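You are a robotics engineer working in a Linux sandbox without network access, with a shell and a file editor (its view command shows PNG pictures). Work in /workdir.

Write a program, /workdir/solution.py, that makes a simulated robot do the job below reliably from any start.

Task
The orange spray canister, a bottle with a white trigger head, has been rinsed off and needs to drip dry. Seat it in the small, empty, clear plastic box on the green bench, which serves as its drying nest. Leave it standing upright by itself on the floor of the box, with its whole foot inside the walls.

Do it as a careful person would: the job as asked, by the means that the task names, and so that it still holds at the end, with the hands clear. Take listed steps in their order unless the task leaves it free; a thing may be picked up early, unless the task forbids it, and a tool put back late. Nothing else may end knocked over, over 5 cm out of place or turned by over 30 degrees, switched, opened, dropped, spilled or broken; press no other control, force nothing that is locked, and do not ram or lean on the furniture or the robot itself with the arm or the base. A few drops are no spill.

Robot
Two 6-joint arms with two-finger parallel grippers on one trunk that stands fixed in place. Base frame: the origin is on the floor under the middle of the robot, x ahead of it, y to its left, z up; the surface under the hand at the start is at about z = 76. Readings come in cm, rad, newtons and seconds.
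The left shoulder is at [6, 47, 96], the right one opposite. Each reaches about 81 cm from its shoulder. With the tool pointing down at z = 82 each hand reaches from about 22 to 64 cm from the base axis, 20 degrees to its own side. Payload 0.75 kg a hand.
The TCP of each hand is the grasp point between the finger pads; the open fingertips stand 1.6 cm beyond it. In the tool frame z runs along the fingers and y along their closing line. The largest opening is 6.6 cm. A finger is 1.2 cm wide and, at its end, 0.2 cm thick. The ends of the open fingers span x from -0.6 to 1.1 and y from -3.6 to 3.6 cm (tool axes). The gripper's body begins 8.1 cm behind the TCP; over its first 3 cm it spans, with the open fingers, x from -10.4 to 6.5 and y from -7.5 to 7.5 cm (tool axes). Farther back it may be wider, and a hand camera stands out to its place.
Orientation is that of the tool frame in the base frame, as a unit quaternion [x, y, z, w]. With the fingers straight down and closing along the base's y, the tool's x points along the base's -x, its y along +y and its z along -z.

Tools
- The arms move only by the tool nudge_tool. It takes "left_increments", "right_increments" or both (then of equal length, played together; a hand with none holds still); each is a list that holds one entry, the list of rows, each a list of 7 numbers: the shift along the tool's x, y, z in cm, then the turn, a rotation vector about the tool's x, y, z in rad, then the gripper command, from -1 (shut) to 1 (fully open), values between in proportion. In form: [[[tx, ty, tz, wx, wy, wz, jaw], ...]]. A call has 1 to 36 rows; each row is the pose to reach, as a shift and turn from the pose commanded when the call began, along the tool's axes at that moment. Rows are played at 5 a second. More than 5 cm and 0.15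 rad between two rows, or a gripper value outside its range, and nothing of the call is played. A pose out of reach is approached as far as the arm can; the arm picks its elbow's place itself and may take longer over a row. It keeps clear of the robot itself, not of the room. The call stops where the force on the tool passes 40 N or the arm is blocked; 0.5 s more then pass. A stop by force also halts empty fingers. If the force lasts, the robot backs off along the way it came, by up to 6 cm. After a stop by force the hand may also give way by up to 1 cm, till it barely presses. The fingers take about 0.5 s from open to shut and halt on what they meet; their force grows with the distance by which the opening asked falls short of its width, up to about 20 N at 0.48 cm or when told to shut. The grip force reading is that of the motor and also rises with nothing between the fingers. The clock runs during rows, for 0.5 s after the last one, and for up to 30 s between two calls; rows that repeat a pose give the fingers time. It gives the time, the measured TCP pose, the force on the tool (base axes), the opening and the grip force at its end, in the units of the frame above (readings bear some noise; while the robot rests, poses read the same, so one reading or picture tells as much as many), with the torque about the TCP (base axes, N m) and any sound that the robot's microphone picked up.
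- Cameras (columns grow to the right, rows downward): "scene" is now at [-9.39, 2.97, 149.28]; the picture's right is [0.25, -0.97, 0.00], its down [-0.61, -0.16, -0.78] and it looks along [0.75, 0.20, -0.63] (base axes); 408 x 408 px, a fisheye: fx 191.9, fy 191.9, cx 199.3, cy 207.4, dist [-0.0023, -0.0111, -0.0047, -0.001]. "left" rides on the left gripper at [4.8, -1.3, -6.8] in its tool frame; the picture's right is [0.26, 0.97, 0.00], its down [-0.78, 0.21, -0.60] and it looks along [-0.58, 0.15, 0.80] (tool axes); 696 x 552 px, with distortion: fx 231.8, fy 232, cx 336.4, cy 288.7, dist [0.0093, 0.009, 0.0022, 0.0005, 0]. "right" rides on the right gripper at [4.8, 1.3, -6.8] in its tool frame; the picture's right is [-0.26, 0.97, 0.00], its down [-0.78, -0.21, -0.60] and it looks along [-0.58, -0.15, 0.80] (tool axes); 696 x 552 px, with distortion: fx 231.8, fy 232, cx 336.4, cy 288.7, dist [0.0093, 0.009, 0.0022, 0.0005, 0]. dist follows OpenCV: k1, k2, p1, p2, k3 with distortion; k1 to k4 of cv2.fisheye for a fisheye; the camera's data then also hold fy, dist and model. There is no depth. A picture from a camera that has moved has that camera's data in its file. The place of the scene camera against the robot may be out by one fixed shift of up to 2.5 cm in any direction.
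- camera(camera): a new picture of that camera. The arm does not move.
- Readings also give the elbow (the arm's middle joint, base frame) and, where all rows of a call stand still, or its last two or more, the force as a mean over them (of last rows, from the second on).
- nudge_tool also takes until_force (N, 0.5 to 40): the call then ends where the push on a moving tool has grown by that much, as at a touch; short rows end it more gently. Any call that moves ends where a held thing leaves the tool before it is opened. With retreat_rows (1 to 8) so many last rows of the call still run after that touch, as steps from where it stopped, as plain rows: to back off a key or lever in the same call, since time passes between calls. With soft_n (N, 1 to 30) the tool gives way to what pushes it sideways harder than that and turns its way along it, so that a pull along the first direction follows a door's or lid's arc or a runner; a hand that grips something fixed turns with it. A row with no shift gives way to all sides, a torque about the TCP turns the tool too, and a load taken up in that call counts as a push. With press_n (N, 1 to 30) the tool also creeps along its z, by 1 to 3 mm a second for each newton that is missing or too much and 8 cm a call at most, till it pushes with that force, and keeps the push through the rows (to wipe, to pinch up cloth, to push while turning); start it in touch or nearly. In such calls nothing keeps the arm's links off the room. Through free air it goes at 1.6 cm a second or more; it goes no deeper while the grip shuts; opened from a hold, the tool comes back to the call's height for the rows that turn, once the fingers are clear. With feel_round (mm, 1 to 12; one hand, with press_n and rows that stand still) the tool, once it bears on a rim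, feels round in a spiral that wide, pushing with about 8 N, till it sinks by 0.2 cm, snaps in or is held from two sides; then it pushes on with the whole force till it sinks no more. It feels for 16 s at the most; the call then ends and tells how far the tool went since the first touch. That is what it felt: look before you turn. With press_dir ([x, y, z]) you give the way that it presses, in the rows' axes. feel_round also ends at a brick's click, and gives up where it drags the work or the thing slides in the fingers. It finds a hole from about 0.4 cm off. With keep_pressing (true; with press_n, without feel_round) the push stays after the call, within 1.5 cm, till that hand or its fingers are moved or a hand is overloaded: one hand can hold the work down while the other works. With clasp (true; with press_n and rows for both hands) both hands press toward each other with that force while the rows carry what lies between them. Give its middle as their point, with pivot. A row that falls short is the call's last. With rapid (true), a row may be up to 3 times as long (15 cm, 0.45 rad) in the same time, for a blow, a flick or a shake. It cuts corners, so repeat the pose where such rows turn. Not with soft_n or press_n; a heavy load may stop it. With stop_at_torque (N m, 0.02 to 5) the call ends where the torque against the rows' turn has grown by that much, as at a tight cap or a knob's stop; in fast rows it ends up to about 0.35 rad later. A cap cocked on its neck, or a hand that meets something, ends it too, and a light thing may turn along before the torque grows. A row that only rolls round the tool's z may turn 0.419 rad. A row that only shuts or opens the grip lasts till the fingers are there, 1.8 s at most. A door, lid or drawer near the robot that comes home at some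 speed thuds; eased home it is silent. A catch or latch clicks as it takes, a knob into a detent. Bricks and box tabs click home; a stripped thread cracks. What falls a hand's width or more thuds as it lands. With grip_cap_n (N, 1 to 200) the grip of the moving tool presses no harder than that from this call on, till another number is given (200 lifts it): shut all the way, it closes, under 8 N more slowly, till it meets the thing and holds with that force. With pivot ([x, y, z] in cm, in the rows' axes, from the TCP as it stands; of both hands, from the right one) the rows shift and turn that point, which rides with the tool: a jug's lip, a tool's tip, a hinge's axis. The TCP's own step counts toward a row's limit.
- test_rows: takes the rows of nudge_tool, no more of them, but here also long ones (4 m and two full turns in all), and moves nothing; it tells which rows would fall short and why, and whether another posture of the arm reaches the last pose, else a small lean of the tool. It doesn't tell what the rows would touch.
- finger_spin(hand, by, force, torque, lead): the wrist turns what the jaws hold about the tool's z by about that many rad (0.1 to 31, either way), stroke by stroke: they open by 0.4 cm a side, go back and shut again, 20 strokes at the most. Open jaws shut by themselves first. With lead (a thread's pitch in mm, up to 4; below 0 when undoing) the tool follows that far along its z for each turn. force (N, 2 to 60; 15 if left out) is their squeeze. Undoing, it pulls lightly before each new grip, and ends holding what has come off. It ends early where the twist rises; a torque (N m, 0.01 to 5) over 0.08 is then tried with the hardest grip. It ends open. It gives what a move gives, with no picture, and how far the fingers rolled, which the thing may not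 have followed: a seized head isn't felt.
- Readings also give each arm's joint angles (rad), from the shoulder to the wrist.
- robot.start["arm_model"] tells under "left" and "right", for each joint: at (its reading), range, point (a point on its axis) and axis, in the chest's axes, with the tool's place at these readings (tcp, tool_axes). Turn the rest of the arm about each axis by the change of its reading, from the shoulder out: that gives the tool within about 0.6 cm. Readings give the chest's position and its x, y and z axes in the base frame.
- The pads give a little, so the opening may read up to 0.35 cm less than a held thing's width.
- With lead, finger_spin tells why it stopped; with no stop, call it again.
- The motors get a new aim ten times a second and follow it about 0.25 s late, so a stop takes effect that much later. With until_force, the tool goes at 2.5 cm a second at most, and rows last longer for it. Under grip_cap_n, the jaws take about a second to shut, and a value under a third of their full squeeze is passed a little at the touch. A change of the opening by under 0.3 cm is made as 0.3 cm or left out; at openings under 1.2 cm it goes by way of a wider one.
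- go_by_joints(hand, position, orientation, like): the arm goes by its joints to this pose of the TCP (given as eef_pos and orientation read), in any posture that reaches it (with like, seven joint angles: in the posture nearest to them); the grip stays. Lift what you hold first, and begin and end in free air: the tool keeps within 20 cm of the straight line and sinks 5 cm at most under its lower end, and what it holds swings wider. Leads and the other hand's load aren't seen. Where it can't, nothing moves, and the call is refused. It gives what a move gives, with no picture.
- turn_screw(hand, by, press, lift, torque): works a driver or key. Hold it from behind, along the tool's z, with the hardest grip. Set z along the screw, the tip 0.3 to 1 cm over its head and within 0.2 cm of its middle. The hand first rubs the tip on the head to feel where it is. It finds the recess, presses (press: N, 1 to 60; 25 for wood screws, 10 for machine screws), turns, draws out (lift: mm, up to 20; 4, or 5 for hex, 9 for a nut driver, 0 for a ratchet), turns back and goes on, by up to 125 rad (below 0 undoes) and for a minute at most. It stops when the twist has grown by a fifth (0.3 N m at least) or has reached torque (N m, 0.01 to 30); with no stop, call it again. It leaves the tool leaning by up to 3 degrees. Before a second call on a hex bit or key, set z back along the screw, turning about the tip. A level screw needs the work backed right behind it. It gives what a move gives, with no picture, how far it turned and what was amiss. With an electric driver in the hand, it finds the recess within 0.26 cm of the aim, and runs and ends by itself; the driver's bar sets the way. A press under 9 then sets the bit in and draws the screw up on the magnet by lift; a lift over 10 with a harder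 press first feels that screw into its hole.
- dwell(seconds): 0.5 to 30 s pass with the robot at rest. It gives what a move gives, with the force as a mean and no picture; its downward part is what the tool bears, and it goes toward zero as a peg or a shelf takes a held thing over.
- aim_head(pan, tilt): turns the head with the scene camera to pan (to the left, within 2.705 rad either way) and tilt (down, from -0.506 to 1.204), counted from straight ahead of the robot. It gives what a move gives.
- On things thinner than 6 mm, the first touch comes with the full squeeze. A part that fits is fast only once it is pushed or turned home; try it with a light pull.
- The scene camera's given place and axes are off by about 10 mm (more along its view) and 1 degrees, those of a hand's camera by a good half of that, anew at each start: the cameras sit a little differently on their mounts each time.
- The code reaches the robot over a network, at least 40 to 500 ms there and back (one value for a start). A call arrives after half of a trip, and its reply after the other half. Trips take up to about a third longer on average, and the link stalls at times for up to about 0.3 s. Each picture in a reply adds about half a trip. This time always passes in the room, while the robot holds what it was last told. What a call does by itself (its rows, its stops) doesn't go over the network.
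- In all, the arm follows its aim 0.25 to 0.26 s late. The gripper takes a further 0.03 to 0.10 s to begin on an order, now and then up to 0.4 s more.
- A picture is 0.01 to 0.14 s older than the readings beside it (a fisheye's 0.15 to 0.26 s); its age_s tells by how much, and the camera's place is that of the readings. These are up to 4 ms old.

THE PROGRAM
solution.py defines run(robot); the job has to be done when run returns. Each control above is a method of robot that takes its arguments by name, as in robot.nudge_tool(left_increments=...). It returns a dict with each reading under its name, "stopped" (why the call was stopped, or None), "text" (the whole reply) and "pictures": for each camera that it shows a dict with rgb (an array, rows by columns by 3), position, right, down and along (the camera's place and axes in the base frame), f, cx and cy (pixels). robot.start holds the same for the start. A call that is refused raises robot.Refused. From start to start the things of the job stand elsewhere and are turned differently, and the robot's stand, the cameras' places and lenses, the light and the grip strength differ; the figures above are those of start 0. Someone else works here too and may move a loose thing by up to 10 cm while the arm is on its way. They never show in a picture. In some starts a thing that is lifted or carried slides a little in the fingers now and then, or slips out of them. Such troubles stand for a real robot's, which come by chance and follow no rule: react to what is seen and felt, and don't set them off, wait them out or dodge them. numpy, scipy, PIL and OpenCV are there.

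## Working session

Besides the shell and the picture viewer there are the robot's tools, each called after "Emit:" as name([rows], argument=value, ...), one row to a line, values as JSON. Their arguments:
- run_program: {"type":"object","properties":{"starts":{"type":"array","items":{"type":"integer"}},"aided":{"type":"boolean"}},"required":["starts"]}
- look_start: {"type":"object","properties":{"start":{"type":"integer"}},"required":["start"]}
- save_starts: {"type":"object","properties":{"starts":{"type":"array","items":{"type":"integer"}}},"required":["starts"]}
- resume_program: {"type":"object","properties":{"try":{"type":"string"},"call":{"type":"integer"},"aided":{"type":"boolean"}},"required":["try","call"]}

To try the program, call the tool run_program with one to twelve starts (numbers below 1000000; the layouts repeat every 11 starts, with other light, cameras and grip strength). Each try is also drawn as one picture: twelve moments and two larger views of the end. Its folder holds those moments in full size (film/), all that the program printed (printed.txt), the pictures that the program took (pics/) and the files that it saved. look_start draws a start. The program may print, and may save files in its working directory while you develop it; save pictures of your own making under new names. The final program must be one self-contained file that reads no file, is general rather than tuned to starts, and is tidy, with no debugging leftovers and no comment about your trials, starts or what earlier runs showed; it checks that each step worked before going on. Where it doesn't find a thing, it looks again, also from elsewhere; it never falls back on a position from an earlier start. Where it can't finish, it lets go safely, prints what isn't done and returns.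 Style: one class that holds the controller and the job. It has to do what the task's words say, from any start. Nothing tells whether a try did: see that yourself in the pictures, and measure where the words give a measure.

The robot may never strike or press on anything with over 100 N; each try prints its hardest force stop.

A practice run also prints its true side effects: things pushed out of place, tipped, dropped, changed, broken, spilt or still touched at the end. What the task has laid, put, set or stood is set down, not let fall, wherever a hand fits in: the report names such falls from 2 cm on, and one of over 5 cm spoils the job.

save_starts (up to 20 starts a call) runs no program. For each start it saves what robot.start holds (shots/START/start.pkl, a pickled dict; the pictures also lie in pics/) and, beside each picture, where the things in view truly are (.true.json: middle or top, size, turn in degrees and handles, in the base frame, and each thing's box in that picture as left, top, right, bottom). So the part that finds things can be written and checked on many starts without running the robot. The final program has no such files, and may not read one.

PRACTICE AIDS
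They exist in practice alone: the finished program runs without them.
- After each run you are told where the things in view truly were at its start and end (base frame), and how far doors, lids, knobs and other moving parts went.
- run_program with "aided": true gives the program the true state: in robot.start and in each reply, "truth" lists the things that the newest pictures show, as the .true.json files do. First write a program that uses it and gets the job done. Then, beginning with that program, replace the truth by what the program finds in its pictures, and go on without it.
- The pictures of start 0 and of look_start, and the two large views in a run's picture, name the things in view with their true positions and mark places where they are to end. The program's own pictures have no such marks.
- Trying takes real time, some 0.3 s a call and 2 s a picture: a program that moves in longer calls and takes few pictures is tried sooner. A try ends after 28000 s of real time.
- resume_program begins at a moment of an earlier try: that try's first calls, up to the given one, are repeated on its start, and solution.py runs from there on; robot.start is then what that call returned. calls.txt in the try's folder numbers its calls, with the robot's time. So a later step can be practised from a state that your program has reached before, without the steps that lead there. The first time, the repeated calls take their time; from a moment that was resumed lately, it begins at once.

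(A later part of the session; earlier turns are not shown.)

```bash
cd /workdir && cat src/g_job.py
```

```text
    # ------------------------------------------------------------------ planning

    def seats(self):
        """The two ways in which the bottle can stand in the middle of the box."""
        seat = upright(self.where["box"], BOX_FLOOR)
        return [seat, compose(seat, HALF_TURN)]

    def seat_for(self, pose):
        return min(self.seats(), key=lambda seat: abs(wrap(heading(seat) - heading(pose))))

    def gap_to_box(self, pose):
        """The gap, seen from above, between the box and the bottle's body at this pose."""
        middle = compose(invert(self.where["box"]), pose)[0][:2]
        return np.linalg.norm(np.maximum(np.abs(middle) - (6.1, 2.5), 0)) - 2 - 4.1

    def over_box(self, pose, by=(3.5, 1.7)):
        return np.all(np.abs(compose(invert(self.where["box"]), pose)[0][:2]) < by)

    def foot_height(self, pose=None):
        position, axes = self.where["bottle"] if pose is None else pose
        return (FOOT @ axes[2]).min() + position[2] - BENCH

    def free_spot(self, x, y, gap=1.0):
        """The nearest place where the bottle can stand clear of the box and of the bench's edge."""
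        spots = (np.array([max(x, self.front), y + by, BENCH]) for by in sorted(range(-30, 31), key=abs))
        return next(spot for spot in spots if self.gap_to_box((spot, np.eye(3))) > gap)

    def raising_path(self, start, goal):
        """Poses of a fallen bottle as it is stood up about its foot, and turned like the goal where it is free to."""
        if lean(start) < FALLEN:
            return []
        height = self.foot_height(start)
        if self.over_box(start, (7.5, 3.5)):
            end = goal = self.seat_for(start)
        else:
            end = max((shifted(start, start[1][:, 2] * way) for way in (2, -2)), key=self.gap_to_box)
        turn = wrap(heading(goal) - heading(start))
        line = path_through([start, (end[0], upright(start)[1])], 2.0, 0.08)
        line = [(position, rot_z(turn * (i + 1) / len(line)) @ axes) for i, (position, axes) in enumerate(line)]
        return [shifted(pose, UP * (height - self.foot_height(pose))) for pose in line]

    def carry_path(self, start, goal):
        """Poses of the bottle on its way to above the goal: low over the bench, high where the box is near."""
        line = [upright(start)] + path_through([upright(start), upright(goal)], 2.0, 0.2)
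        if self.over_box(start) and self.over_box(goal) and apart(line[0], line[-1])[1] < 0.5:
            return [upright(start, LOW)]
        heights = [HIGH if self.gap_to_box(pose) < 3.5 else LOW for pose in line]
        path = [upright(start, heights[0])]
        for a, b, from_height, to_height in zip(line, line[1:], heights, heights[1:]):
            if from_height != to_height:
                path.append(upright(a if to_height > from_height else b, HIGH))
            path.append(upright(b, to_height))
        return path

    def plan(self, start, goals):
        """The easiest way for one hand to take the bottle from the start to one of the goals, or None."""
        box, plans = self.obstacles("box"), []
        for goal in goals:
            turn = abs(wrap(heading(goal) - heading(start)))
            if turn > 2.9:
                continue
            course = [start] + self.raising_path(start, goal)
            course = path_through(course + self.carry_path(course[-1], goal) + [goal], 2.5, 0.2)
            high = max(pose[0][2] for pose in course) > BENCH + BOX_HEIGHT
            for hand, (number, grasp) in itertools.product(HANDS, enumerate(GRASPS)):
                held, off = grasp["pose"], shifted(grasp["pose"], grasp["out"] * STANDOFF)
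                above = shifted(compose(start, off), RISE * UP)
                for joints in self.inverse(hand, above):
                    postures = self.follow(hand, joints, itertools.chain(
                        path_through([above, compose(start, off), compose(start, held)], 2.5),
                        (compose(pose, held) for pose in course),
                        (compose(goal, pose) for pose in path_through([held, off], 2.5))))
                    if postures is not None:
                        stretch = max(np.linalg.norm((compose(pose, held)[0] - self.arm[hand]["shoulder"])[:2])
                                      for pose in (start, goal)) - EASY_REACH
                        cost = (grasp["cost"] + grasp["risk"] * high + self.strain(hand, postures) + turn / 4
                                + max(0, stretch / 4) ** 2 + self.failed.count((hand, number)))
                        plans.append(dict(grasp, cost=cost, hand=hand, number=number, postures=postures,
                                          start=start, goal=goal, course=course))
        return next((plan for plan in sorted(plans, key=lambda plan: plan["cost"])
                     if all(self.clearance(plan["hand"], q, box, BENCH, 1.2) > 1.5 for q in plan["postures"])), None)

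    def choose(self):
        """A plan that ends in the box, or at a spot on the bench from which there is a much better one."""
        start = self.where["bottle"]
        direct = self.plan(start, self.seats())
        options = [(direct["cost"], direct)] if direct else []
        if not direct or direct["cost"] > 1.8:
            x, y = self.where["box"][0][:2]
            spots = [self.free_spot(*start[0][:2]), self.free_spot(0, 0, 4), self.free_spot(x, y + 19, 4),
                     self.free_spot(x, y - 19, 4)]
            for spot, yaw in itertools.product(spots, np.arange(8) * np.pi / 4):
                first = self.plan(start, [(spot, rot_z(yaw))])
                if first:
                    onward = self.plan(first["goal"], self.seats())
                    options.append((first["cost"] + (onward["cost"] + 1 if onward else 20), first))
        if not options:
            raise RuntimeError("no hand can take the bottle")
        return min(options, key=lambda option: option[0])[1]

    def watch(self, hand, target, keep_out, floor=BENCH + 6):
        """Takes a hand to where its camera sees the target from the side, clear of the balls to keep out of."""
        obstacles = np.vstack([self.obstacles("bottle", "box"), keep_out])
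        toward = -np.pi / 2 if hand == "left" else np.pi / 2
        stands = itertools.product((0, 0.25, -0.25, 0.55, -0.55, 0.9, -0.9), (0.55, 0.75, 1.0), (30, 27, 34, 40))
        for swing, dip, distance in sorted(stands, key=lambda s: abs(s[0]) + s[1] + abs(s[2] - 30) / 15):
            for roll in (toward, -toward):
                sight = tool_axes(toward + swing, np.pi / 2 - dip, roll)
                axes = sight @ rot_y(0.14)
                pose = target - sight[:, 2] * distance - axes @ invert(self.tips[hand])[0], axes
                for joints in sorted(self.inverse(hand, pose), key=lambda q: np.abs(q - self.joints(hand)).sum()):
                    way = self.clearance(hand, joints, obstacles, floor) > 3.5 and self.route(hand, joints, floor)
                    if way:
                        self.travel(hand, way)
                        return True
        return False

    # ------------------------------------------------------------------ the job

    def find(self):
        """Looks for bottle and box, from other places too if they aren't seen."""
        over_all = BENCH + BOTTLE_HEIGHT
        stands = [("right", 0), ("left", 20), ("right", -25), ("left", -5), ("left", 40), ("right", 20)]
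        while not all(self.look().values()):
            if not stands:
                raise RuntimeError("bottle and box aren't both to be seen")
            hand, y = stands.pop(0)
            self.move(hand, shifted(self.tool(hand), UP * max(0, over_all + 8 - self.tool(hand)[0][2])))
            self.watch(hand, np.array([36, y, BENCH + 12]), np.zeros((0, 4)), over_all)
        self.front = min(self.front, self.where["box"][0][0] - 2)
        if lean(self.where["bottle"]) < STANDING:
            self.front = min(self.front, self.where["bottle"][0][0])

    def seated(self):
        """Whether the bottle stands upright on the floor of the box, with its whole foot inside the walls."""
        inside = compose(invert(self.where["box"]), self.where["bottle"])
        foot = FOOT @ inside[1].T + inside[0]
        return lean(inside) < 0.07 and abs(inside[0][2] - BOX_FLOOR) < 0.7 and np.all(np.abs(foot[:, :2]) < (7.4, 3.9))

    def pick(self, plan):
        """Brings the open fingers round the bottle, looking on the way, and shuts them."""
        hand, grasp, out = plan["hand"], plan["pose"], plan["out"]
        way = self.route(hand, plan["postures"][0])
        if not way:
            raise RuntimeError(f"the {hand} hand has no free way to the bottle")
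        self.travel(hand, way)
        if hand not in self.calibrated and self.jaw[hand] == 1:
            self.calibrate(hand)
        if plan["jaw"] != self.jaw[hand]:
            self.set_jaws(hand, [plan["jaw"]] * 2)
        before = plan["start"]
        for back in (STANDOFF, 4, 0, 0, 0, None):
            seen = self.look()["bottle"]
            distance, angle = apart(before, self.where["bottle"])
            if not seen or distance > 3 or angle > 0.3:
                raise RuntimeError("the bottle isn't where it was")
            before = self.where["bottle"]
            miss = compose(invert(before), self.tool(hand))
            if np.all(np.abs(miss[0] - grasp[0]) < (0.5, 0.3, 0.35)) and apart(miss, grasp)[1] < 0.08:
                break
            if back is None:
                raise RuntimeError("the fingers don't settle round the bottle")
            if back < STANDOFF:
                self.hand, self.grasp = hand, dict(plan)
            self.reach(hand, compose(before, shifted(grasp, out * back)), within=0.25 + 0.08 * back)
        self.set_jaws(hand, [0.4, 0.1, -0.2, -0.6, -1, -1, -1])
        if not plan["widths"][0] < self.now[hand + "_gripper_width"] < plan["widths"][1]:
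            raise RuntimeError("the fingers haven't shut on the right part of the bottle")
        self.grip, self.stood = compose(invert(self.tool(hand)), before), False

    def holding(self):
        if self.grip is not None and self.now[self.hand + "_gripper_width"] < 1.0:
            self.grip = None
        return self.grip is not None

    def inspect(self):
        """Measures the held bottle against the box."""
        for _ in range(2):
            if not self.holding():
                raise RuntimeError("the bottle has slipped out")
            if all(self.look().values()):
                return
            self.set_jaws(self.hand, [-1])
        raise RuntimeError("the held bottle and the box aren't both to be seen")

    def check_grip(self):
        """Refuses to carry on with a bottle that has slid to its very top or to the fingertips."""
        tool = invert(self.grip)
        if tool[0][2] > BOTTLE_HEIGHT - 0.8 or -tool[0][:2] @ tool[1][:2, 2] > 1.4:
            raise RuntimeError("the bottle has slid in the fingers")

    def steer(self, *poses, step=1.5, within=0.4):
        """Takes the held bottle through the poses and measures it again."""
        tools = [compose(pose, invert(self.grip)) for pose in poses]
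        if self.follow(self.hand, self.joints(self.hand), path_through([self.tool(self.hand)] + tools, 2.0)) is None:
            raise RuntimeError("the arm can't take the bottle there")
        self.reach(self.hand, *tools, step=step, within=within)
        self.inspect()

    def align(self, height):
        """Brings the held bottle upright over the middle of the box, its foot at the height."""
        for _ in range(6):
            bottle = self.where["bottle"]
            seat = self.seat_for(bottle)
            off = compose(invert(seat), bottle)
            in_line = self.over_box(bottle, (1.2, 0.4)) and abs(heading(off)) < 0.08 and lean(off) < 0.05
            if in_line and abs(self.foot_height() - height) < 1.2:
                return
            if height > BOX_HEIGHT and self.foot_height() < BOX_HEIGHT + 0.8:
                self.steer(shifted(bottle, UP * (height - self.foot_height())))
            elif height < BOX_HEIGHT and not self.over_box(bottle):
                raise RuntimeError("the bottle isn't over the box")
            else:
                self.steer(upright(seat, height), step=1.5 if height > BOX_HEIGHT else 0.8)
        raise RuntimeError("the bottle doesn't come in line with the box")

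    def set_down(self, floor):
        """Lowers the held bottle until its foot bears on the floor, and lets go once it stands upright."""
        for doubt in (0.35, 0.7, 1.0, 1.0, 1.0):
            if lean(self.where["bottle"]) > STANDING:
                self.steer(upright(self.where["bottle"], max(floor + 0.5, self.foot_height())), step=0.8)
            self.move(self.hand, shifted(self.tool(self.hand), -UP * (self.foot_height() - floor + 0.7)), step=0.6)
            self.inspect()
            if self.foot_height() - floor < doubt and lean(self.where["bottle"]) < STANDING:
                self.stood = True
                return self.let_go()
        raise RuntimeError("the bottle doesn't come to stand")

    def let_go(self):
        """Opens the hand that is at the bottle and takes it away the way it came."""
        hand, grasp, self.grip = self.hand, self.grasp, None
        if self.jaw[hand] < grasp["jaw"]:
            self.play(hand, path_through([self.aim[hand], self.reading(hand)], 2.0))
            self.set_jaws(hand, np.minimum([-0.25, -0.1, 0.1, 0.4, 0.7, 1, 1], grasp["jaw"]))
        self.hand, tool = None, self.tool(hand)
        clear = shifted(tool, tool[1] @ grasp["pose"][1].T @ grasp["out"] * (STANDOFF - 1))
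        self.move(hand, clear, shifted(clear, RISE * UP))

    def transfer(self, plan):
        """Carries the bottle to the plan's goal and stands it there."""
        keep_out = [self.balls(plan["hand"], q) for q in plan["postures"][::3]]
        keep_out += [placed(SHAPES["bottle"]["balls"], pose) for pose in plan["course"][::3]]
        into_box = self.over_box(plan["goal"])
        self.watch(self.other(plan["hand"]), upright(plan["goal"], 7)[0], np.vstack(keep_out))
        self.failed.append((plan["hand"], plan["number"]))
        self.pick(plan)
        raising = self.raising_path(self.where["bottle"], plan["goal"])
        for first in range(0, len(raising), 7):
            self.steer(*raising[first:first + 7], step=1.0, within=1.0)
        self.steer(self.carry_path(self.where["bottle"], plan["goal"])[0], step=1.0, within=1.0)
        self.check_grip()
        path = self.carry_path(self.where["bottle"], self.seat_for(plan["goal"]) if into_box else plan["goal"])
        rise = [i for i, pose in enumerate(path) if pose[0][2] > BENCH + BOX_HEIGHT]
        if not into_box:
            self.steer(*path)
        elif rise:
            if self.foot_height() < BOX_HEIGHT:
                self.steer(*path[:rise[0] + 1], within=0.8)
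                self.check_grip()
            self.align(HIGH)
        if into_box:
            self.align(BOX_HEIGHT - 2.5)
        self.set_down(BOX_FLOOR if into_box else 0)
        self.failed.pop()

    def recover(self):
        """After a setback: stands a held bottle down at the nearest safe place and takes the hand away."""
        if not self.holding():
            return self.hand and self.let_go()
        self.inspect()
        bottle, height = self.where["bottle"], self.foot_height()
        if height < 0.6 and not STANDING < lean(bottle) < 1.2:
            return self.let_go()
        if self.over_box(bottle):
            if height > BOX_HEIGHT - 1:
                self.align(HIGH)
            return self.set_down(BOX_FLOOR)
        spot = self.free_spot(*bottle[0][:2]), upright(bottle)[1]
        if apart(spot, upright(bottle))[0] > 1:
            self.steer(upright(spot, max(height, LOW)))
        self.set_down(0)

    def give_up(self):
        """Lowers a bottle that is still held until it bears on something, and takes the hand away."""
        if self.holding():
            down = self.aim[self.hand][1].T @ -UP
            rows = [[*(down * by).tolist(), 0, 0, 0, -1] for by in np.linspace(0, self.foot_height() + 1, 20)]
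            self.now = self.robot.nudge_tool(**{self.hand + "_increments": [rows]}, until_force=25)
            self.aim[self.hand] = self.reading(self.hand)
        if self.hand:
            self.let_go()

    def run(self):
        self.now = self.robot.aim_head(pan=0.2, tilt=0.95)
        for hand in HANDS:
            self.calibrate(hand)
        for left in range(ATTEMPTS, -1, -1):
            try:
                self.recover()
                self.find()
                if self.seated() and (self.stood or left < ATTEMPTS // 2):
                    print("The bottle stands upright in the box.")
                    return
                if left:
                    self.transfer(self.choose())
            except (RuntimeError, self.robot.Refused) as setback:
                print("Setback:", setback)
        print("Not done: the bottle isn't seated in the box.")
        try:
            self.give_up()
        except (RuntimeError, self.robot.Refused) as setback:
            print("Not done: the hand isn't clear;", setback)


def run(robot):
    Job(robot).run()
```

```bash
cd /workdir && cat src/z_dev.py; cat lg.sh; cat sm.py; ls runs | tail -30
```

```text
import sys, time, pickle, traceback
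np.set_printoptions(precision=2, suppress=True, linewidth=200)
def fmt(p):
    return f"{p[0]} h{np.degrees(heading(p)):.0f} l{np.degrees(lean(p)):.1f}"
class Spy:
    def __init__(s, robot):
        s.r = robot; s.start = robot.start; s.Refused = robot.Refused; s.T = {}; s.n = 0; s.pics = {}
    def __getattr__(s, name):
        def call(**kw):
            r = getattr(s.r, name)(**kw); s.n += 1
            for t in r.get('truth') or []:
                if t['name'] in ('glue remover spray', 'clear lidded box'): s.T[t['name'][:1]] = t
            if name == 'camera': s.pics.update(r['pictures'])
            if name in ('nudge_tool', 'go_by_joints'):
                h = kw.get('hand') or ('left' if 'left_increments' in kw else 'right')
                n = len(kw[h + '_increments'][0]) if name == 'nudge_tool' else 'J'
                print(f"   #{s.n} {h[0]} {n} t={r['t']} {np.array(r[h+'_eef_pos'])} F{np.array(r[h+'_contact_force']).round()} w={r[h+'_gripper_width']} g={r[h+'_finger_force']}", r['stopped'] or '', [l for l in r['text'].split('\n') if 'sound' in l or 'heard' in l] or '')
            return r
        return call
MODE = "carry"
class Dev(Job):
    k = 0
    def fuse(self, views, things, matches):
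        out = Job.fuse(self, views, things, matches); self.last = out[1]; return out
    def look(self):
        t = time.process_time()
        state = pickle.dumps({k: v for k, v in self.__dict__.items() if k not in ('robot', 'last')} | {'now': {k: v for k, v in self.now.items() if k != 'pictures'}})
        seen = Job.look(self)
        pickle.dump(dict(state=state, pictures=self.robot.pics, truth=self.robot.T), open(f'look_{self.k:02d}.pkl', 'wb'))
        print(f"L{self.k} #{self.robot.n} {time.process_time()-t:.1f}s", ' '.join(f"{th[:3]}/{v['name'][0]}:{e['share']:.2f}({e['count']})" for v, th, e in self.last)); self.k += 1
        W = self.where
        if 'bottle' in W and 'box' in W:
            rel = compose(invert(W['box']), W['bottle'])
            print('     bottle', fmt(W['bottle']), 'box', fmt(W['box']), 'rel', fmt(rel), end=' ')
            if self.hand:
                m = compose(invert(W['bottle']), self.tool(self.hand)); print('tcp', m[0], 'z', m[1][:, 2], end='')
            print()
        T = self.robot.T
        if len(T) == 2:
            b, x = T['g'], T['c']
            print('     TRUE', b['centre'], 'yaw', b['yaw'], 'tilt', b['tilt'], 'foot', b['foot_top_z'][0], 'box', x['centre'], x['yaw'], x['tilt'], '| est', compose(W['bottle'], (np.array([.65, 0, 11.25]), np.eye(3)))[0] if 'bottle' in W else '', f'{self.foot_height()+BENCH:.1f}' if 'bottle' in W else '')
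        return seen
    did = False
    def fake(self, thing):
        self.did = True
        rng = np.random.default_rng(int(abs(self.robot.start['right_eef_pos'][0] * 1e4 + self.robot.start['right_contact_force'][2] * 977))); old = self.where[thing]
        for _ in range(500):
            a = rng.uniform(0, 6.3); self.where[thing] = (old[0] + rng.uniform(7, 10) * np.array([np.cos(a), np.sin(a), 0]), rot_z(rng.uniform(-.35, .35)) @ old[1])
            if 26 < self.where[thing][0][0] < 43 and self.gap_to_box(self.where['bottle']) > 1: break
        print('Setback FAKE', thing, fmt(old), '->', fmt(self.where[thing]))
    def check_grip(self):
        if MODE == 'carry' and not self.did: self.fake('box')
        Job.check_grip(self)
    def choose(self):
        if MODE in ('bottle', 'box') and not self.did: self.fake(MODE)
        t = time.process_time(); p = Job.choose(self)
        print('PLAN', p['hand'], f"cost {p['cost']:.2f}", 'grasp', p['pose'][0], p['pose'][1][:, 2], 'x', p['pose'][1][:, 0], 'goal', fmt(p['goal']), f'{time.process_time()-t:.1f}s')
        return p
def run(robot):
    global print
    import builtins
    log = open('log.txt', 'w', buffering=1)
    def print(*a, **k):
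        builtins.print(*a, **k, file=log)
        if a and isinstance(a[0], str) and a[0].startswith(('Setback', 'Not done', 'The bottle')): builtins.print(*a, **k)
    try:
        spy = Spy(robot)
        for h in HANDS:
            if robot.start[h + '_gripper_width'] < 6.4: spy.start = dict(spy.start, **spy.nudge_tool(**{h + '_increments': [[[0] * 6 + [1]] * 3]}))
        Dev(spy).run()
    except Exception:
        traceback.print_exc(file=log); raise
#!/bin/bash
# lg.sh dir from to
sed -n "${2:-1},${3:-\$}p" $1/log.txt | sed 's/ box \[[^]]*\] h[^r]* rel/ rel/; s/ box \[[^]]*\] [-0-9.]* [0-9]* | est.*//; s/  */ /g' | cut -c1-190
import sys,re,glob
for d in sys.argv[1:]:
    L=open(d+'/log.txt').read().split('\n'); out=[]; t=0; t0=None
    for l in L:
        m=re.search(r' t=([\d.]+).* w=([\d.]+) g=([\d.]+)',l)
        if m:
            t=float(m[1])
            if float(m[3])>10 and t0 is None and float(m[2])>1: t0=t; out.append(f'[w{m[2]} g{float(m[3]):.0f}]')
            if float(m[3])<5 and l[8:14].count('r ')+l[8:14].count('l ')>=0 and t0 is not None: t0=None; out.append('|')
            if 'left the tool' in l: out.append(f'OUT@{t-t0:.1f}' if t0 else 'OUT')
        m=re.search(r'tcp \[\s*(\S+)\s+(\S+)\s+([\d.]+)',l)
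        if m and t0 is not None: out.append(f'{t-t0:.0f}s:{float(m[3]):.1f}')
        if l.startswith('PLAN'): out.append('P'+l[5]+re.search(r'\] (\[.*?\]) x',l)[1].replace('  ',' '))
        if l.startswith('Setback') and 'left the tool' not in l: out.append('{'+l[9:50]+'}')
    print(d.split('start')[1],' '.join(out))
012_start36
012_start37
012_start38
012_start39
012_start40
012_start41
012_start42
012_start43
013_start16
013_start41
013_start42
013_start44
013_start48
013_start52
013_start54
013_start55
013_start59
013_start63
013_start65
013_start8
014_start66
014_start68
014_start70
014_start72
014_start73
014_start75
015_start77
015_start79
015_start82
015_start84
```

```bash
cd /workdir && ./lg.sh runs/015_start82; echo ------; ./lg.sh runs/015_start77
```

```text
L0 #6 10.0s bot/l:0.82(115) bot/s:0.66(96) box/l:0.85(77) box/r:0.73(110) box/s:0.63(69)
 bottle [26.72 18.13 76.03] h-85 l0.3 rel [17.7 6.34 0.01] h-175 l0.2 
 TRUE [26.8, 17.1, 87.2] yaw 95.0 tilt 0 foot 76.0
PLAN left cost 0.02 grasp [-0.2 0. 14.73] [ 0.98 0. -0.17] x [-0.17 0. -0.98] goal [33.27 0.51 76.4 ] h-89 l0.0 0.2s
 #7 r J t=15.9 [ 35.36 -10.23 93.24] F[16. 12. -1.] w=6.6 g=0.1 
 #8 r J t=17.7 [ 35.59 -19.64 93.17] F[13. 4. -4.] w=6.6 g=0.0 
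 #9 l J t=19.6 [ 46.76 31.51 101.76] F[14. -8. 4.] w=6.6 g=0.0 
 #10 l J t=21.4 [ 51.02 33.55 101.99] F[14. -7. -0.] w=6.6 g=0.0 
 #11 l J t=23.3 [43.5 30.17 99.8 ] F[14. -4. -5.] w=6.6 g=0.0 
 #12 l J t=25.1 [26.11 28.08 99.02] F[12. -2. -6.] w=6.6 g=0.0 
L1 #15 2.4s bot/l:0.63(122) bot/r:0.67(110) bot/s:0.63(90) box/l:0.84(52) box/r:0.81(99) box/s:0.74(80)
 bottle [26.64 18.47 75.99] h-86 l0.3 rel [17.96 6.36 -0.18] h-176 l0.4 
 TRUE [26.8, 17.1, 87.2] yaw 95.0 tilt 0 foot 76.0
 #16 l 4 t=30.6 [26.71 28.78 93.84] F[ 4. -2. 6.] w=6.6 g=0.0 
L2 #19 2.0s bot/l:0.69(119) bot/r:0.73(121) bot/s:0.63(90) box/l:0.77(33) box/r:0.81(100) box/s:0.72(79)
 bottle [26.78 18.52 76.01] h-86 l0.4 rel [17.94 6.39 -0.09] h-176 l0.4 
 TRUE [26.8, 17.1, 87.2] yaw 95.0 tilt 0 foot 76.0
 #20 l 5 t=36.0 [27.28 22.82 91.89] F[-9. 4. 5.] w=6.6 g=0.0 
L3 #23 0.7s bot/l:0.83(172) bot/r:0.74(122) bot/s:0.63(90) box/l:0.63(24) box/r:0.81(100) box/s:0.70(76)
 bottle [26.83 18.49 76.02] h-86 l0.4 rel [17.88 6.3 -0. ] h-176 l0.3 tcp [-4.2 -0.42 15.32] z [ 0.99 -0.01 -0.16]
 TRUE [26.8, 17.1, 87.2] yaw 95.0 tilt 0 foot 76.0
 #24 l 3 t=39.5 [27.87 18.99 91.22] F[-8. 5. 8.] w=6.6 g=0.0 
L4 #27 0.6s bot/l:0.75(194) bot/r:0.76(123) bot/s:0.60(83) box/r:0.81(100) box/s:0.71(77)
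 bottle [26.77 18.41 76.01] h-86 l0.3 rel [17.78 6.34 -0.05] h-176 l0.1 tcp [-0.35 -0.18 14.63] z [ 0.98 -0.01 -0.18]
 TRUE [26.8, 17.1, 87.2] yaw 95.0 tilt 0 foot 76.0
 #28 l 7 t=44.0 [28. 18.87 91.12] F[-6. 4. 5.] w=2.89 g=32.2 
 #29 l 3 t=45.4 [27.94 18.73 92.97] F[ 8. -3. -19.] w=2.89 g=32.0 
 #30 l 2 t=46.6 [27.84 18.81 94.09] F[ 7. -4. -18.] w=2.89 g=33.0 
L5 #33 0.7s bot/l:0.71(181) bot/r:0.83(127) bot/s:0.60(86) box/r:0.81(110) box/s:0.70(76)
 bottle [26.77 18.34 78.87] h-85 l0.5 rel [17.76 6.32 2.79] h-176 l0.8 tcp [-0.18 -0.05 14.55] z [ 0.98 -0.02 -0.19]
 TRUE [26.7, 17.0, 90.1] yaw 95.0 tilt 1 foot 78.8
Setback FAKE box [33.14 0.6 76.02] h90 l0.3 -> [36.11 -8.76 76.02] h101 l0.3
 #34 l 17 t=53.0 [31.79 8.24 97.75] F[ 0. 0. -18.] w=2.89 g=32.8 
 #35 l 2 t=54.3 [31.65 7.89 99.19] F[ 1. 2. -18.] w=2.89 g=32.5 
L6 #38 1.2s bot/l:0.54(139) bot/r:0.76(131) bot/s:0.54(89) box/r:0.84(118) box/s:0.55(46)
 bottle [30.73 7.75 83.77] h-82 l1.7 rel [9.13 5.93 7.68] h-162 l1.7 tcp [-0.19 -0.06 14.56] z [ 0.98 -0.02 -0.18]
 TRUE [30.8, 6.0, 95.1] yaw 98.0 tilt 2 foot 83.7
 #39 l 8 t=59.8 [ 36.21 -1.76 100.7 ] F[-13. 11. -2.] w=2.52 g=32.6 
 #40 l 1 t=60.8 [36.12 -2.05 99.81] F[-13. 14. -3.] w=2.48 g=31.5 
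L7 #43 1.2s bot/l:0.36(91) bot/r:0.79(192) bot/s:0.50(78) box/r:0.83(97) box/s:0.65(56)
 bottle [35.62 -1.23 83.56] h-100 l2.9 rel [ 1.23 -0.22 7.52] h-179 l2.7 tcp [ 0.13 -0.11 14.82] z [ 0.99 0.02 -0.16]
 TRUE [35.2, -3.1, 94.8] yaw 80.0 tilt 3 foot 83.3
 #44 l 1 t=64.5 [ 35.99 -2.48 100.26] F[-13. 13. -2.] w=2.45 g=30.9 
L8 #47 1.0s bot/l:0.41(103) bot/r:0.80(190) bot/s:0.52(82) box/r:0.82(93) box/s:0.65(56)
 bottle [35.22 -2.14 83.97] h-101 l0.5 rel [0.09 0.08 7.95] h-179 l0.3 tcp [ 0.38 -0.02 15.08] z [ 0.99 0.03 -0.15]
 TRUE [34.9, -3.7, 95.2] yaw 80.0 tilt 1 foot 83.9
 #48 l 6 t=69.0 [35.89 -2.81 96.49] F[ 2. -3. 2.] w=2.45 g=31.1 
 #49 l 1 t=70.2 [36.02 -2.36 95.72] F[ 2. -4. 1.] w=2.45 g=30.9 
L9 #52 1.0s bot/l:0.52(125) bot/r:0.78(218) bot/s:0.55(82) box/r:0.84(95) box/s:0.64(50)
 bottle [34.84 -1.95 79.29] h-101 l0.4 rel [0.24 0.25 3.25] h179 l0.3 tcp [ 0.45 0.02 15.22] z [ 0.99 -0.01 -0.13]
 TRUE [34.7, -3.5, 90.6] yaw 79.0 tilt 1 foot 79.3
 #53 l 6 t=74.7 [36.01 -2.3 92.63] F[-0. -1. 3.] w=2.45 g=31.6 
L10 #56 1.4s bot/l:0.59(143) bot/r:0.67(156) bot/s:0.57(84) box/r:0.86(96) box/s:0.57(42)
 bottle [34.64 -1.99 76.34] h-101 l0.7 rel [0.1 0.31 0.31] h179 l0.7 tcp [ 0.42 -0.02 15.19] z [ 0.99 -0.02 -0.12]
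 TRUE [34.7, -3.4, 87.7] yaw 78.0 tilt 1 foot 76.4
 #57 l 1 t=78.5 [36.03 -2.29 92.61] F[-1. 1. 8.] w=2.45 g=32.0 
 #58 l 7 t=81.3 [35.92 -2.24 92.03] F[-2. 2. 4.] w=6.6 g=0.1 
 #59 l 12 t=84.5 [37.73 6.39 98.3 ] F[-2. 0. -8.] w=6.6 g=0.0 
L11 #62 2.5s bot/l:0.66(137) bot/r:0.67(159) bot/s:0.59(89) box/r:0.91(103) box/s:0.56(43)
 bottle [34.61 -1.89 76.35] h-101 l0.3 rel [0.11 0.25 0.32] h179 l0.1 
 TRUE [34.6, -3.5, 87.6] yaw 79.0 tilt 0 foot 76.4
The bottle stands upright in the box.
------
L0 #6 10.4s bot/l:0.78(99) bot/r:0.79(78) bot/s:0.55(85) box/l:0.90(86) box/r:0.68(97) box/s:0.68(74)
 bottle [32.28 24.25 75.91] h-63 l0.2 rel [29.46 0.96 -0.15] h-154 l0.7 
 TRUE [32.4, 23.9, 87.2] yaw 116.0 tilt 0 foot 76.0
PLAN left cost 0.42 grasp [-0.17 0.08 14.77] [ 0.85 -0.4 -0.34] x [-0.31 0.14 -0.94] goal [33.35 -5.2 76.4 ] h-90 l0.0 0.2s
 #7 r J t=14.3 [ 33.49 -13.24 91.08] F[16. 11. -2.] w=6.59 g=0.1 
 #8 r J t=15.8 [ 37.07 -24.25 92.77] F[15. 2. -4.] w=6.59 g=0.0 
 #9 l J t=17.1 [ 29.7 29.57 105.8 ] F[13. -6. 6.] w=6.59 g=0.1 
 #10 l J t=18.4 [ 27.86 30.76 105.9 ] F[14. -4. 6.] w=6.59 g=0.1 
 #11 l J t=19.8 [ 29.08 31.55 103.19] F[ 2. -0. 7.] w=6.59 g=0.0 
 #12 l J t=21.1 [ 31.8 33.86 101.06] F[2. 1. 6.] w=6.59 g=0.0 
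L1 #15 25.0s bot/r:0.62(85) bot/s:0.54(85) box/l:0.67(34) box/r:0.82(111) box/s:0.74(81)
 bottle [28.78 24.03 76.06] h-62 l1.6 rel [29.2 1.03 0.1 ] h-155 l1.3 
 TRUE [32.4, 23.9, 87.2] yaw 116.0 tilt 0 foot 76.0
Setback: the bottle isn't where it was
L2 #18 1.9s bot/l:0.70(101) bot/r:0.64(88) bot/s:0.56(83) box/r:0.81(110) box/s:0.76(82)
 bottle [31.43 24.41 75.97] h-64 l0.8 rel [29.41 1.08 0. ] h-155 l0.5 
 TRUE [32.4, 23.9, 87.2] yaw 116.0 tilt 0 foot 76.0
PLAN left cost 1.08 grasp [-0.19 0. 14.77] [ 0.94 0. -0.34] x [-0.34 0. -0.94] goal [32.94 -4.99 76.4 ] h-89 l0.0 0.2s
 #19 r J t=49.7 [ 36.88 -24.28 92.85] F[15. 1. -5.] w=6.59 g=0.0 
 #20 l J t=51.3 [32.27 46.4 89.01] F[14. 1. -3.] w=6.59 g=0.1 
 #21 l J t=52.9 [38.93 55.36 93.81] F[15. 4. -1.] w=6.59 g=0.0 
 #22 l J t=54.5 [ 41.09 46.46 102.17] F[14. 1. -1.] w=6.59 g=0.0 
 #23 l J t=56.1 [ 27.64 33.26 100.83] F[12. -1. -2.] w=6.59 g=0.1 
L3 #26 2.0s bot/l:0.85(120) bot/r:0.63(89) bot/s:0.54(83) box/l:0.80(79) box/r:0.84(113) box/s:0.77(83)
 bottle [31.33 24.5 75.96] h-63 l0.5 rel [29.76 0.95 -0.12] h-154 l0.7 
 TRUE [32.4, 23.9, 87.2] yaw 116.0 tilt 0 foot 76.0
 #27 l 6 t=60.3 [25.83 32.37 93.97] F[1. 4. 8.] w=6.59 g=0.0 
L4 #30 2.2s bot/l:0.67(125) bot/r:0.66(94) bot/s:0.54(83) box/l:0.52(32) box/r:0.82(111) box/s:0.77(82)
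 bottle [31.33 24.52 75.94] h-63 l0.3 rel [29.81 1.03 -0.11] h-153 l0.5 
 TRUE [32.4, 23.9, 87.2] yaw 116.0 tilt 0 foot 76.0
 #31 l 5 t=64.5 [27.93 27.31 91.3 ] F[-11. 6. 4.] w=6.59 g=0.0 
 #32 l 1 t=65.3 [28.42 27.16 91.62] F[-10. 0. 2.] w=6.59 g=0.0 
L5 #35 1.0s bot/l:0.80(184) bot/r:0.68(96) bot/s:0.55(84) box/l:0.48(34) box/r:0.82(111) box/s:0.77(83)
 bottle [31.34 24.47 75.93] h-63 l0.2 rel [29.89 1.08 -0.1 ] h-153 l0.2 tcp [-4.05 0.06 15.8 ] z [ 0.94 -0. -0.35]
 TRUE [32.4, 23.9, 87.2] yaw 116.0 tilt 0 foot 76.0
 #36 l 3 t=68.2 [30.26 23.89 90.73] F[-10. 6. 6.] w=6.59 g=0.0 
 #37 l 1 t=69.0 [30.16 23.65 90.55] F[-8. 6. 4.] w=6.59 g=0.2 
L6 #40 0.7s bot/l:0.74(205) bot/r:0.70(99) bot/s:0.50(73) box/l:0.49(38) box/r:0.84(113) box/s:0.77(82)
 bottle [31.36 24.47 75.94] h-62 l0.2 rel [30.02 1.03 -0.13] h-153 l0.3 tcp [-0.28 0.09 14.57] z [ 0.94 -0.01 -0.35]
 TRUE [32.4, 23.9, 87.2] yaw 116.0 tilt 0 foot 76.0
 #41 l 7 t=72.3 [30.22 23.59 90.6 ] F[-9. 3. 9.] w=2.91 g=21.1 
 #42 l 4 t=74.2 [29.83 23.84 92.17] F[ -1. 2. -21.] w=2.69 g=20.6 
 #43 l 2 t=75.2 [30.24 23.62 93.42] F[ 0. 3. -18.] w=2.69 g=21.3 
L7 #46 1.0s bot/l:0.69(179) bot/r:0.73(107) bot/s:0.57(85) box/l:0.78(77) box/r:0.79(107) box/s:0.75(80)
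 bottle [31.55 24.05 78.5 ] h-62 l2.5 rel [29.61 0.78 2.47] h-153 l2.6 tcp [-0.02 0.08 14.9 ] z [ 0.93 -0.01 -0.38]
 TRUE [32.4, 24.0, 89.9] yaw 116.0 tilt 2 foot 78.5
Setback FAKE box [32.77 -5.55 76.03] h91 l0.4 -> [ 33.65 -13.23 76.03] h101 l0.4
 #47 l 25 t=82.2 [31.98 3.46 97.26] F[ 1. 0. -16.] w=2.69 g=20.2 
 #48 l 2 t=83.2 [31.65 3.48 98.98] F[ 3. 0. -16.] w=2.69 g=20.2 
L8 #51 1.3s bot/l:0.55(141) bot/r:0.85(163) bot/s:0.62(93) box/r:0.80(110) box/s:0.76(75)
 bottle [31.88 5.44 84.29] h-71 l4.9 rel [12.12 0.5 8.26] h-162 l4.8 tcp [ 0.16 0.12 14.83] z [ 0.95 0.01 -0.33]
 TRUE [33.5, 4.1, 95.5] yaw 107.0 tilt 5 foot 83.8
 #52 l 8 t=87.1 [ 31.49 -7.34 100.61] F[-12. 16. -4.] w=2.53 g=17.4 
 #53 l 2 t=88.1 [31.37 -7.4 99.12] F[-10. 12. -2.] w=2.53 g=17.9 
L9 #56 1.2s bot/l:0.45(107) bot/r:0.80(145) bot/s:0.51(73) box/r:0.81(91) box/s:0.74(64)
 bottle [32.8 -5.8 84.63] h-92 l4.0 rel [ 0.87 -0.84 8.63] h177 l4.2 tcp [ 0.24 0.06 14.74] z [ 0.96 -0.01 -0.28]
 TRUE [33.6, -7.1, 95.9] yaw 89.0 tilt 4 foot 84.4
 #57 l 1 t=90.5 [30.9 -7.55 98.74] F[ 5. -4. -1.] w=2.53 g=17.5 
L10 #60 1.2s bot/l:0.63(143) bot/r:0.79(147) bot/s:0.47(66) box/r:0.81(92) box/s:0.72(63)
 bottle [32.25 -6.62 84.07] h-90 l1.3 rel [-0.02 -0.29 8.06] h180 l1.6 tcp [ 0.19 0.1 15.05] z [ 0.97 0. -0.22]
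 TRUE [33.2, -7.4, 95.4] yaw 92.0 tilt 0 foot 84.1
 #61 l 6 t=93.9 [30.7 -7.15 94.65] F[ 3. -4. 3.] w=2.53 g=17.4 
L11 #64 1.1s bot/l:0.73(167) bot/r:0.79(224) bot/s:0.53(74) box/r:0.82(93) box/s:0.61(47)
 bottle [32.27 -6.49 79.89] h-85 l0.7 rel [ 0.11 -0.12 3.87] h-176 l0.7 tcp [ 0.19 0.06 14.99] z [ 0.97 -0. -0.22]
 TRUE [33.1, -7.0, 91.2] yaw 93.0 tilt 1 foot 79.9
 #65 l 7 t=97.4 [30.67 -7.2 91.17] F[ 0. -1. 6.] w=2.53 g=17.0 
L12 #68 1.7s bot/l:0.67(153) bot/r:0.63(152) bot/s:0.48(64) box/r:0.82(92) box/s:0.68(48)
 bottle [32.13 -6.72 76.25] h-85 l0.8 rel [-0.09 -0.05 0.21] h-176 l0.7 tcp [ 0.14 0.1 15.01] z [ 0.98 0.01 -0.21]
 TRUE [33.0, -7.0, 87.7] yaw 93.0 tilt 0 foot 76.4
 #69 l 1 t=100.3 [30.66 -7.2 91.17] F[-1. 1. 7.] w=2.53 g=17.2 
 #70 l 7 t=103.1 [30.65 -7.12 90.77] F[ 1. -3. 6.] w=6.59 g=0.1 
 #71 l 12 t=106.1 [29.64 1.74 97.47] F[ -1. 3. -11.] w=6.59 g=0.1 
L13 #74 2.3s bot/l:0.71(127) bot/r:0.60(145) bot/s:0.54(78) box/r:0.80(90) box/s:0.71(59)
 bottle [32.02 -6.48 76.31] h-85 l0.1 rel [-0.04 -0.02 0.26] h-176 l0.0 
 TRUE [33.1, -7.1, 87.6] yaw 93.0 tilt 0 foot 76.4
The bottle stands upright in the box.
```

```bash
cd /workdir && ./lg.sh runs/014_start75; cat dev/ed.py dev/see.py dev/rp.py
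```

```text
L0 #6 9.5s bot/r:0.80(184) bot/s:0.69(83) box/r:0.66(95) box/s:0.69(74)
 bottle [36.24 18.31 75.83] h-175 l0.6 rel [23.84 -1.89 -0.24] h96 l0.8 
 TRUE [34.0, 18.7, 87.2] yaw 6.0 tilt 0 foot 76.0
Setback FAKE bottle [36.24 18.31 75.83] h-175 l0.6 -> [31.49 25.93 75.83] h-166 l0.6
PLAN left cost 0.16 grasp [ 0.19 -0. 14.77] [-0.94 0. -0.34] x [ 0.34 -0. -0.94] goal [33.9 13.51 76. ] h180 l0.0 8.6s
 #7 r J t=24.8 [29.53 -3.03 97.88] F[6. 7. 4.] w=6.6 g=0.0 
 #8 r J t=26.6 [37.79 -6.23 91.78] F[11. 8. -3.] w=6.6 g=0.1 
 #9 l J t=28.2 [ 42.9 36.04 114.43] F[12. -4. 7.] w=6.6 g=0.1 
 #10 l J t=29.8 [ 34.36 30.79 109.74] F[ 12. -10. 5.] w=6.6 g=0.2 
 #11 l J t=31.4 [ 27.65 28.8 108.06] F[ 7. -13. 5.] w=6.6 g=0.0 
 #12 l J t=33.1 [ 22.39 26.8 108.7 ] F[ 0. -15. 3.] w=6.6 g=0.1 
 #13 l J t=34.7 [ 22.07 23.41 100.98] F[-1. -2. 6.] w=6.6 g=0.1 
L1 #16 3.2s bot/l:0.71(107) bot/r:0.65(185) bot/s:0.70(84) box/r:0.72(81) box/s:0.66(71)
 bottle [35.12 18.47 75.99] h-173 l0.9 rel [23.65 -1.84 -0.03] h97 l1.0 
 TRUE [34.0, 18.7, 87.2] yaw 6.0 tilt 0 foot 76.0
Setback: the bottle isn't where it was
L2 #19 2.1s bot/l:0.70(106) bot/r:0.68(185) bot/s:0.69(83) box/r:0.72(81) box/s:0.67(72)
 bottle [35.16 18.54 75.99] h-172 l0.9 rel [23.66 -1.86 -0.04] h97 l1.1 
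 TRUE [34.0, 18.7, 87.2] yaw 6.0 tilt 0 foot 76.0
PLAN left cost 0.98 grasp [ 0.2 -0. 14.73] [-0.98 0. -0.17] x [ 0.17 -0. -0.98] goal [33.36 -5.12 76.4 ] h90 l0.0 0.2s
 #20 r J t=45.4 [ 37.51 -24.75 92.19] F[13. 4. -7.] w=6.6 g=0.0 
 #21 l J t=46.7 [ 22.13 24.67 104.4 ] F[-0. -8. -3.] w=6.6 g=0.1 
 #22 l J t=48.7 [ 9.43 15.1 93.29] F[-0. 13. -2.] w=6.6 g=0.0 
 #23 l J t=50.7 [ 3.73 2.73 99.87] F[ 0. 12. -0.] w=6.6 g=0.1 
 #24 l J t=52.7 [ 16.61 2.1 107.24] F[ 1. 14. -1.] w=6.6 g=0.1 
 #25 l J t=54.7 [ 25.1 18.87 104.83] F[ 0. 13. -1.] w=6.6 g=0.0 
 #26 l J t=56.0 [25.03 17.69 99.25] F[-1. 8. 3.] w=6.6 g=0.1 
L3 #29 2.8s bot/l:0.81(135) bot/r:0.60(124) bot/s:0.54(49) box/r:0.82(106) box/s:0.67(72)
 bottle [34.65 18.44 75.98] h-171 l1.5 rel [23.61 -1.79 0. ] h98 l1.4 
 TRUE [34.0, 18.7, 87.2] yaw 6.0 tilt 0 foot 76.0
 #30 l 5 t=62.7 [24.79 17.06 92.57] F[-0. -4. 6.] w=6.6 g=0.0 
L4 #33 2.6s bot/l:0.82(151) bot/r:0.61(125) bot/s:0.74(88) box/r:0.84(107) box/s:0.67(72)
 bottle [35.04 18.44 76. ] h-173 l0.8 rel [23.81 -1.81 0.03] h96 l0.7 
 TRUE [34.0, 18.7, 87.2] yaw 6.0 tilt 0 foot 76.0
 #34 l 5 t=69.0 [30.45 17.86 91.03] F[-1. -4. 5.] w=6.6 g=0.1 
L5 #37 1.4s bot/l:0.78(192) bot/r:0.61(123) box/r:0.82(105) box/s:0.69(75)
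 bottle [35.11 18.47 76.03] h-173 l0.7 rel [23.79 -1.84 0.05] h97 l0.7 tcp [ 4.48 0.15 15.17] z [-0.98 0.02 -0.18]
 TRUE [34.0, 18.7, 87.2] yaw 6.0 tilt 0 foot 76.0
 #38 l 3 t=74.1 [34.59 19. 90.4 ] F[-4. 11. 6.] w=6.6 g=0.0 
 #39 l 1 t=75.2 [34.77 18.6 90.54] F[-3. 12. 7.] w=6.6 g=0.1 
L6 #42 1.5s bot/l:0.56(152) bot/r:0.59(111) box/r:0.82(105) box/s:0.68(73)
 bottle [35.03 18.41 76.03] h-172 l0.8 rel [23.76 -1.83 0.04] h97 l0.7 tcp [ 0.07 -0.08 14.64] z [-0.99 0. -0.17]
 TRUE [34.0, 18.7, 87.2] yaw 6.0 tilt 0 foot 76.0
 #43 l 7 t=81.1 [34.81 18.45 90.57] F[-1. 4. 3.] w=2.64 g=32.8 
 #44 l 3 t=82.6 [34.68 18.71 91.58] F[ -1. 4. -17.] w=2.62 g=31.3 
 #45 l 3 t=84.1 [34.81 18.31 93.39] F[ 0. 2. -17.] w=2.62 g=31.5 
L7 #48 2.8s bot/l:0.56(141) bot/r:0.59(127) bot/s:0.29(20) box/r:0.83(112) box/s:0.68(74)
 bottle [34.99 18.1 78.97] h-172 l0.9 rel [23.32 -1.91 3. ] h97 l1.0 tcp [-0.07 0.02 14.64] z [-0.98 0.01 -0.17]
 TRUE [33.9, 18.4, 90.1] yaw 7.0 tilt 1 foot 78.8
 #49 l 11 t=91.8 [34.44 11.82 97.98] F[ -2. -1. -18.] w=2.84 g=33.0 
L8 #52 2.5s bot/r:0.57(115) bot/s:0.48(44) box/r:0.84(114) box/s:0.69(74)
 bottle [34.22 12.2 80.31] h163 l1.2 rel [17.53 -0.43 4.17] h73 l1.0 tcp [-0.08 0.16 17.89] z [-0.98 0.01 -0.18]
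 TRUE [32.8, 12.7, 91.4] yaw -18.0 tilt 1 foot 80.1
 #53 l 3 t=97.6 [ 34.58 11.66 101.77] F[ -2. 0. -18.] w=2.84 g=33.0 
L9 #56 2.6s bot/r:0.59(123) bot/s:0.48(46) box/r:0.83(112) box/s:0.67(72)
 bottle [34.38 12.06 83.81] h163 l1.1 rel [17.41 -0.45 7.82] h74 l1.0 tcp [-0.04 0.33 18.18] z [-0.98 0.02 -0.18]
 TRUE [32.9, 12.5, 95.2] yaw -18.0 tilt 1 foot 83.8
 #57 l 13 t=105.5 [ 33.18 -5.19 103.28] F[-14. 12. -5.] w=2.71 g=33.0 
 #58 l 1 t=106.7 [ 33.42 -5.34 102.06] F[-10. 12. -3.] w=2.71 g=33.4 
L10 #61 2.8s bot/r:0.68(137) bot/s:0.52(75) box/r:0.81(91) box/s:0.64(54)
 bottle [34.35 -3.15 83.88] h89 l5.2 rel [ 2.81 -0.84 7.87] h-1 l5.2 tcp [-0.62 0.72 18.54] z [-1. 0.02 -0.1 ]
 TRUE [33.8, -2.4, 95.2] yaw -92.0 tilt 6 foot 83.6
 #62 l 1 t=112.3 [ 33.47 -6.52 102.72] F[-1. 2. 1.] w=2.71 g=32.9 
 #63 l 1 t=113.5 [ 32.99 -6.71 102.55] F[ 3. -4. 2.] w=2.71 g=33.2 
L11 #66 1.2s bot/r:0.82(144) bot/s:0.51(72) box/r:0.82(92) box/s:0.63(55)
 bottle [33.76 -5.65 84.05] h91 l1.0 rel [-0.11 0.12 8.04] h2 l0.9 tcp [-1. 1.19 18.71] z [-1. 0.04 -0.08]
 TRUE [33.1, -4.4, 95.4] yaw -91.0 tilt 1 foot 84.1
 #67 l 6 t=118.6 [32.28 -6.53 98.23] F[ 1. -2. 3.] w=2.71 g=33.5 
 #68 l 1 t=119.7 [32.65 -6.35 97.74] F[-4. 5. 1.] w=2.71 g=32.8 
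L12 #71 2.1s bot/r:0.67(187) bot/s:0.47(65) box/r:0.82(91) box/s:0.62(50)
 bottle [33.9 -4.98 79.26] h87 l1.0 rel [0.37 0.06 3.26] h-2 l1.2 tcp [-1.13 1.23 18.73] z [-1. 0. -0.07]
 TRUE [33.0, -4.0, 90.6] yaw -93.0 tilt 0 foot 79.3
 #72 l 6 t=125.8 [32.75 -6.42 94.77] F[ 3. -4. 3.] w=2.71 g=33.2 
L13 #75 2.0s bot/r:0.73(154) bot/s:0.51(70) box/r:0.82(90) box/s:0.54(43)
 bottle [34.44 -5.29 76.46] h87 l0.9 rel [ 0.06 -0.27 0.45] h-2 l0.8 tcp [-1.31 1.42 18.56] z [-1. -0. -0.08]
 TRUE [33.2, -4.1, 87.6] yaw -93.0 tilt 0 foot 76.4
 #76 l 1 t=130.7 [32.85 -6.39 94.75] F[ 3. -1. 5.] w=2.71 g=33.3 
 #77 l 7 t=134.9 [32.88 -6.38 94.76] F[-0. -0. 1.] w=6.6 g=0.1 
 #78 l 11 t=138.0 [32.99 2.56 99.89] F[ -1. 2. -10.] w=6.6 g=0.0 
L14 #81 9.2s bot/l:0.59(105) bot/r:0.57(123) bot/s:0.56(83) box/r:0.82(91) box/s:0.62(50)
 bottle [33.68 -5.03 76.44] h88 l0.3 rel [ 0.17 -0.29 0.43] h-2 l0.4 
 TRUE [33.2, -4.2, 87.6] yaw -93.0 tilt 0 foot 76.4
The bottle stands upright in the box.
def sub(f,a,b):
    s=open('/workdir/src/'+f).read(); assert s.count(a)==1,(f,s.count(a),a); open('/workdir/src/'+f,'w').write(s.replace(a,b))
from off import *
import sys
def load(f):
    d=pickle.load(open(f,'rb')); J=Job.__new__(Job); J.__dict__.update(pickle.loads(d['state'])); J.robot=Fake({'pictures':d['pictures']}); return J,d
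if __name__=='__main__':
    items=[]
    for k in sys.argv[2:]:
        J,d=load(f'{sys.argv[1]}/look_{int(k):02d}.pkl'); print(J.look())
        for n in CAMERAS:
            v=J.view(n); eye=invert(compose(v['pose'],J.error[n]))
            items.append((f'{k} {n}',draw(J,v,{t:compose(eye,p) for t,p in J.where.items()})))
    mont(items,size=(500,397))
"""sequential replay of logged looks"""
from see import *
import sys,os
from multiprocessing import Pool
cv2.setNumThreads(1)
def one(d):
    rows=[]; prev=None; last=[None]
    for f in sorted(glob.glob(d+'/look_*.pkl')):
        J,D=load(f)
        if os.environ.get('HELD') and J.grip is None: prev=None; continue
        if prev is not None:
            J.where=dict(prev.where); J.error=dict(prev.error)
            if J.grip is not None:
                if prev.grip is not None: J.grip=prev.grip
        fuse=J.fuse
        def spy(*a,**k):
            o=fuse(*a,**k); last[0]=o[1]; return o
        J.fuse=spy
        t=time.process_time(); seen=J.look(); t=time.process_time()-t; del J.fuse; prev=J
        T=D['truth']
        if len(T)<2 or T['g']['tilt']>8 or len(J.where)<2: continue
        b,x=T['g'],T['c']
        c=compose(J.where['bottle'],(np.array([.65,0,11.25]),np.eye(3)))[0]
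        e=c-b['centre']; ex=J.where['box'][0][:2]-x['centre'][:2]
        tcp=compose(invert(J.where['bottle']),J.tool(J.hand))[0] if J.hand else np.full(3,np.nan)
        rows.append(dict(d=d,k=int(f[-6:-4]),held=J.grip is not None,e=e,rel=np.r_[e[:2]-ex,J.foot_height()+BENCH-b['foot_top_z'][0]],tcp=tcp,t=t,
            dy=np.degrees(wrap(heading(J.where['bottle'])-np.radians(b['yaw']+180))),dl=np.degrees(lean(J.where['bottle']))-b['tilt'],near=abs(b['centre'][1]-x['centre'][1])<4,
            seen=bool(seen['bottle'] and seen['box']),m=' '.join(f"{th[:3]}/{v['name'][0]}:{q['share']:.2f}({q['count']})" for v,th,q in last[0])))
    return rows
def report(R):
    def line(n,S):
        if not S: return
        f=lambda k:np.array([r[k] for r in S],float)
        print(f"{n:9s} n={len(S)} abs rms{np.sqrt((f('e')**2).mean(0))} rel rms{np.sqrt((f('rel')**2).mean(0))} max{np.abs(f('rel')).max(0)} yaw {np.sqrt((f('dy')**2).mean()):.1f}/{np.abs(f('dy')).max():.0f} lean {np.sqrt((f('dl')**2).mean()):.1f}/{np.abs(f('dl')).max():.1f} tcp sd{np.nanstd(f('tcp'),0)[:2]} t {f('t').mean():.1f} unseen {sum(not r['seen'] for r in S)}")
    line('free',[r for r in R if not r['held']]); line('held',[r for r in R if r['held']]); line('held near',[r for r in R if r['held'] and r['near']])
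    for r in R:
        if not r['seen'] or abs(r['dy'])>6 or abs(r['dl'])>3 or (r['held'] and (np.abs(r['tcp'][:2]).max()>.8 or abs(r['rel'][2])>.45)) or (r['near'] and abs(r['rel'][0])>.35):
            print(r['d'][8:],r['k'],'H' if r['held'] else '-','rel',r['rel'],'tcp',r['tcp'],f"dy{r['dy']:.0f} dl{r['dl']:.1f}",r['m'])
if __name__=='__main__':
    with Pool(2) as P: R=sum(P.map(one,sys.argv[2:],1),[])
    pickle.dump(R,open(f'rp_{sys.argv[1]}.pkl','wb')); report(R)
```

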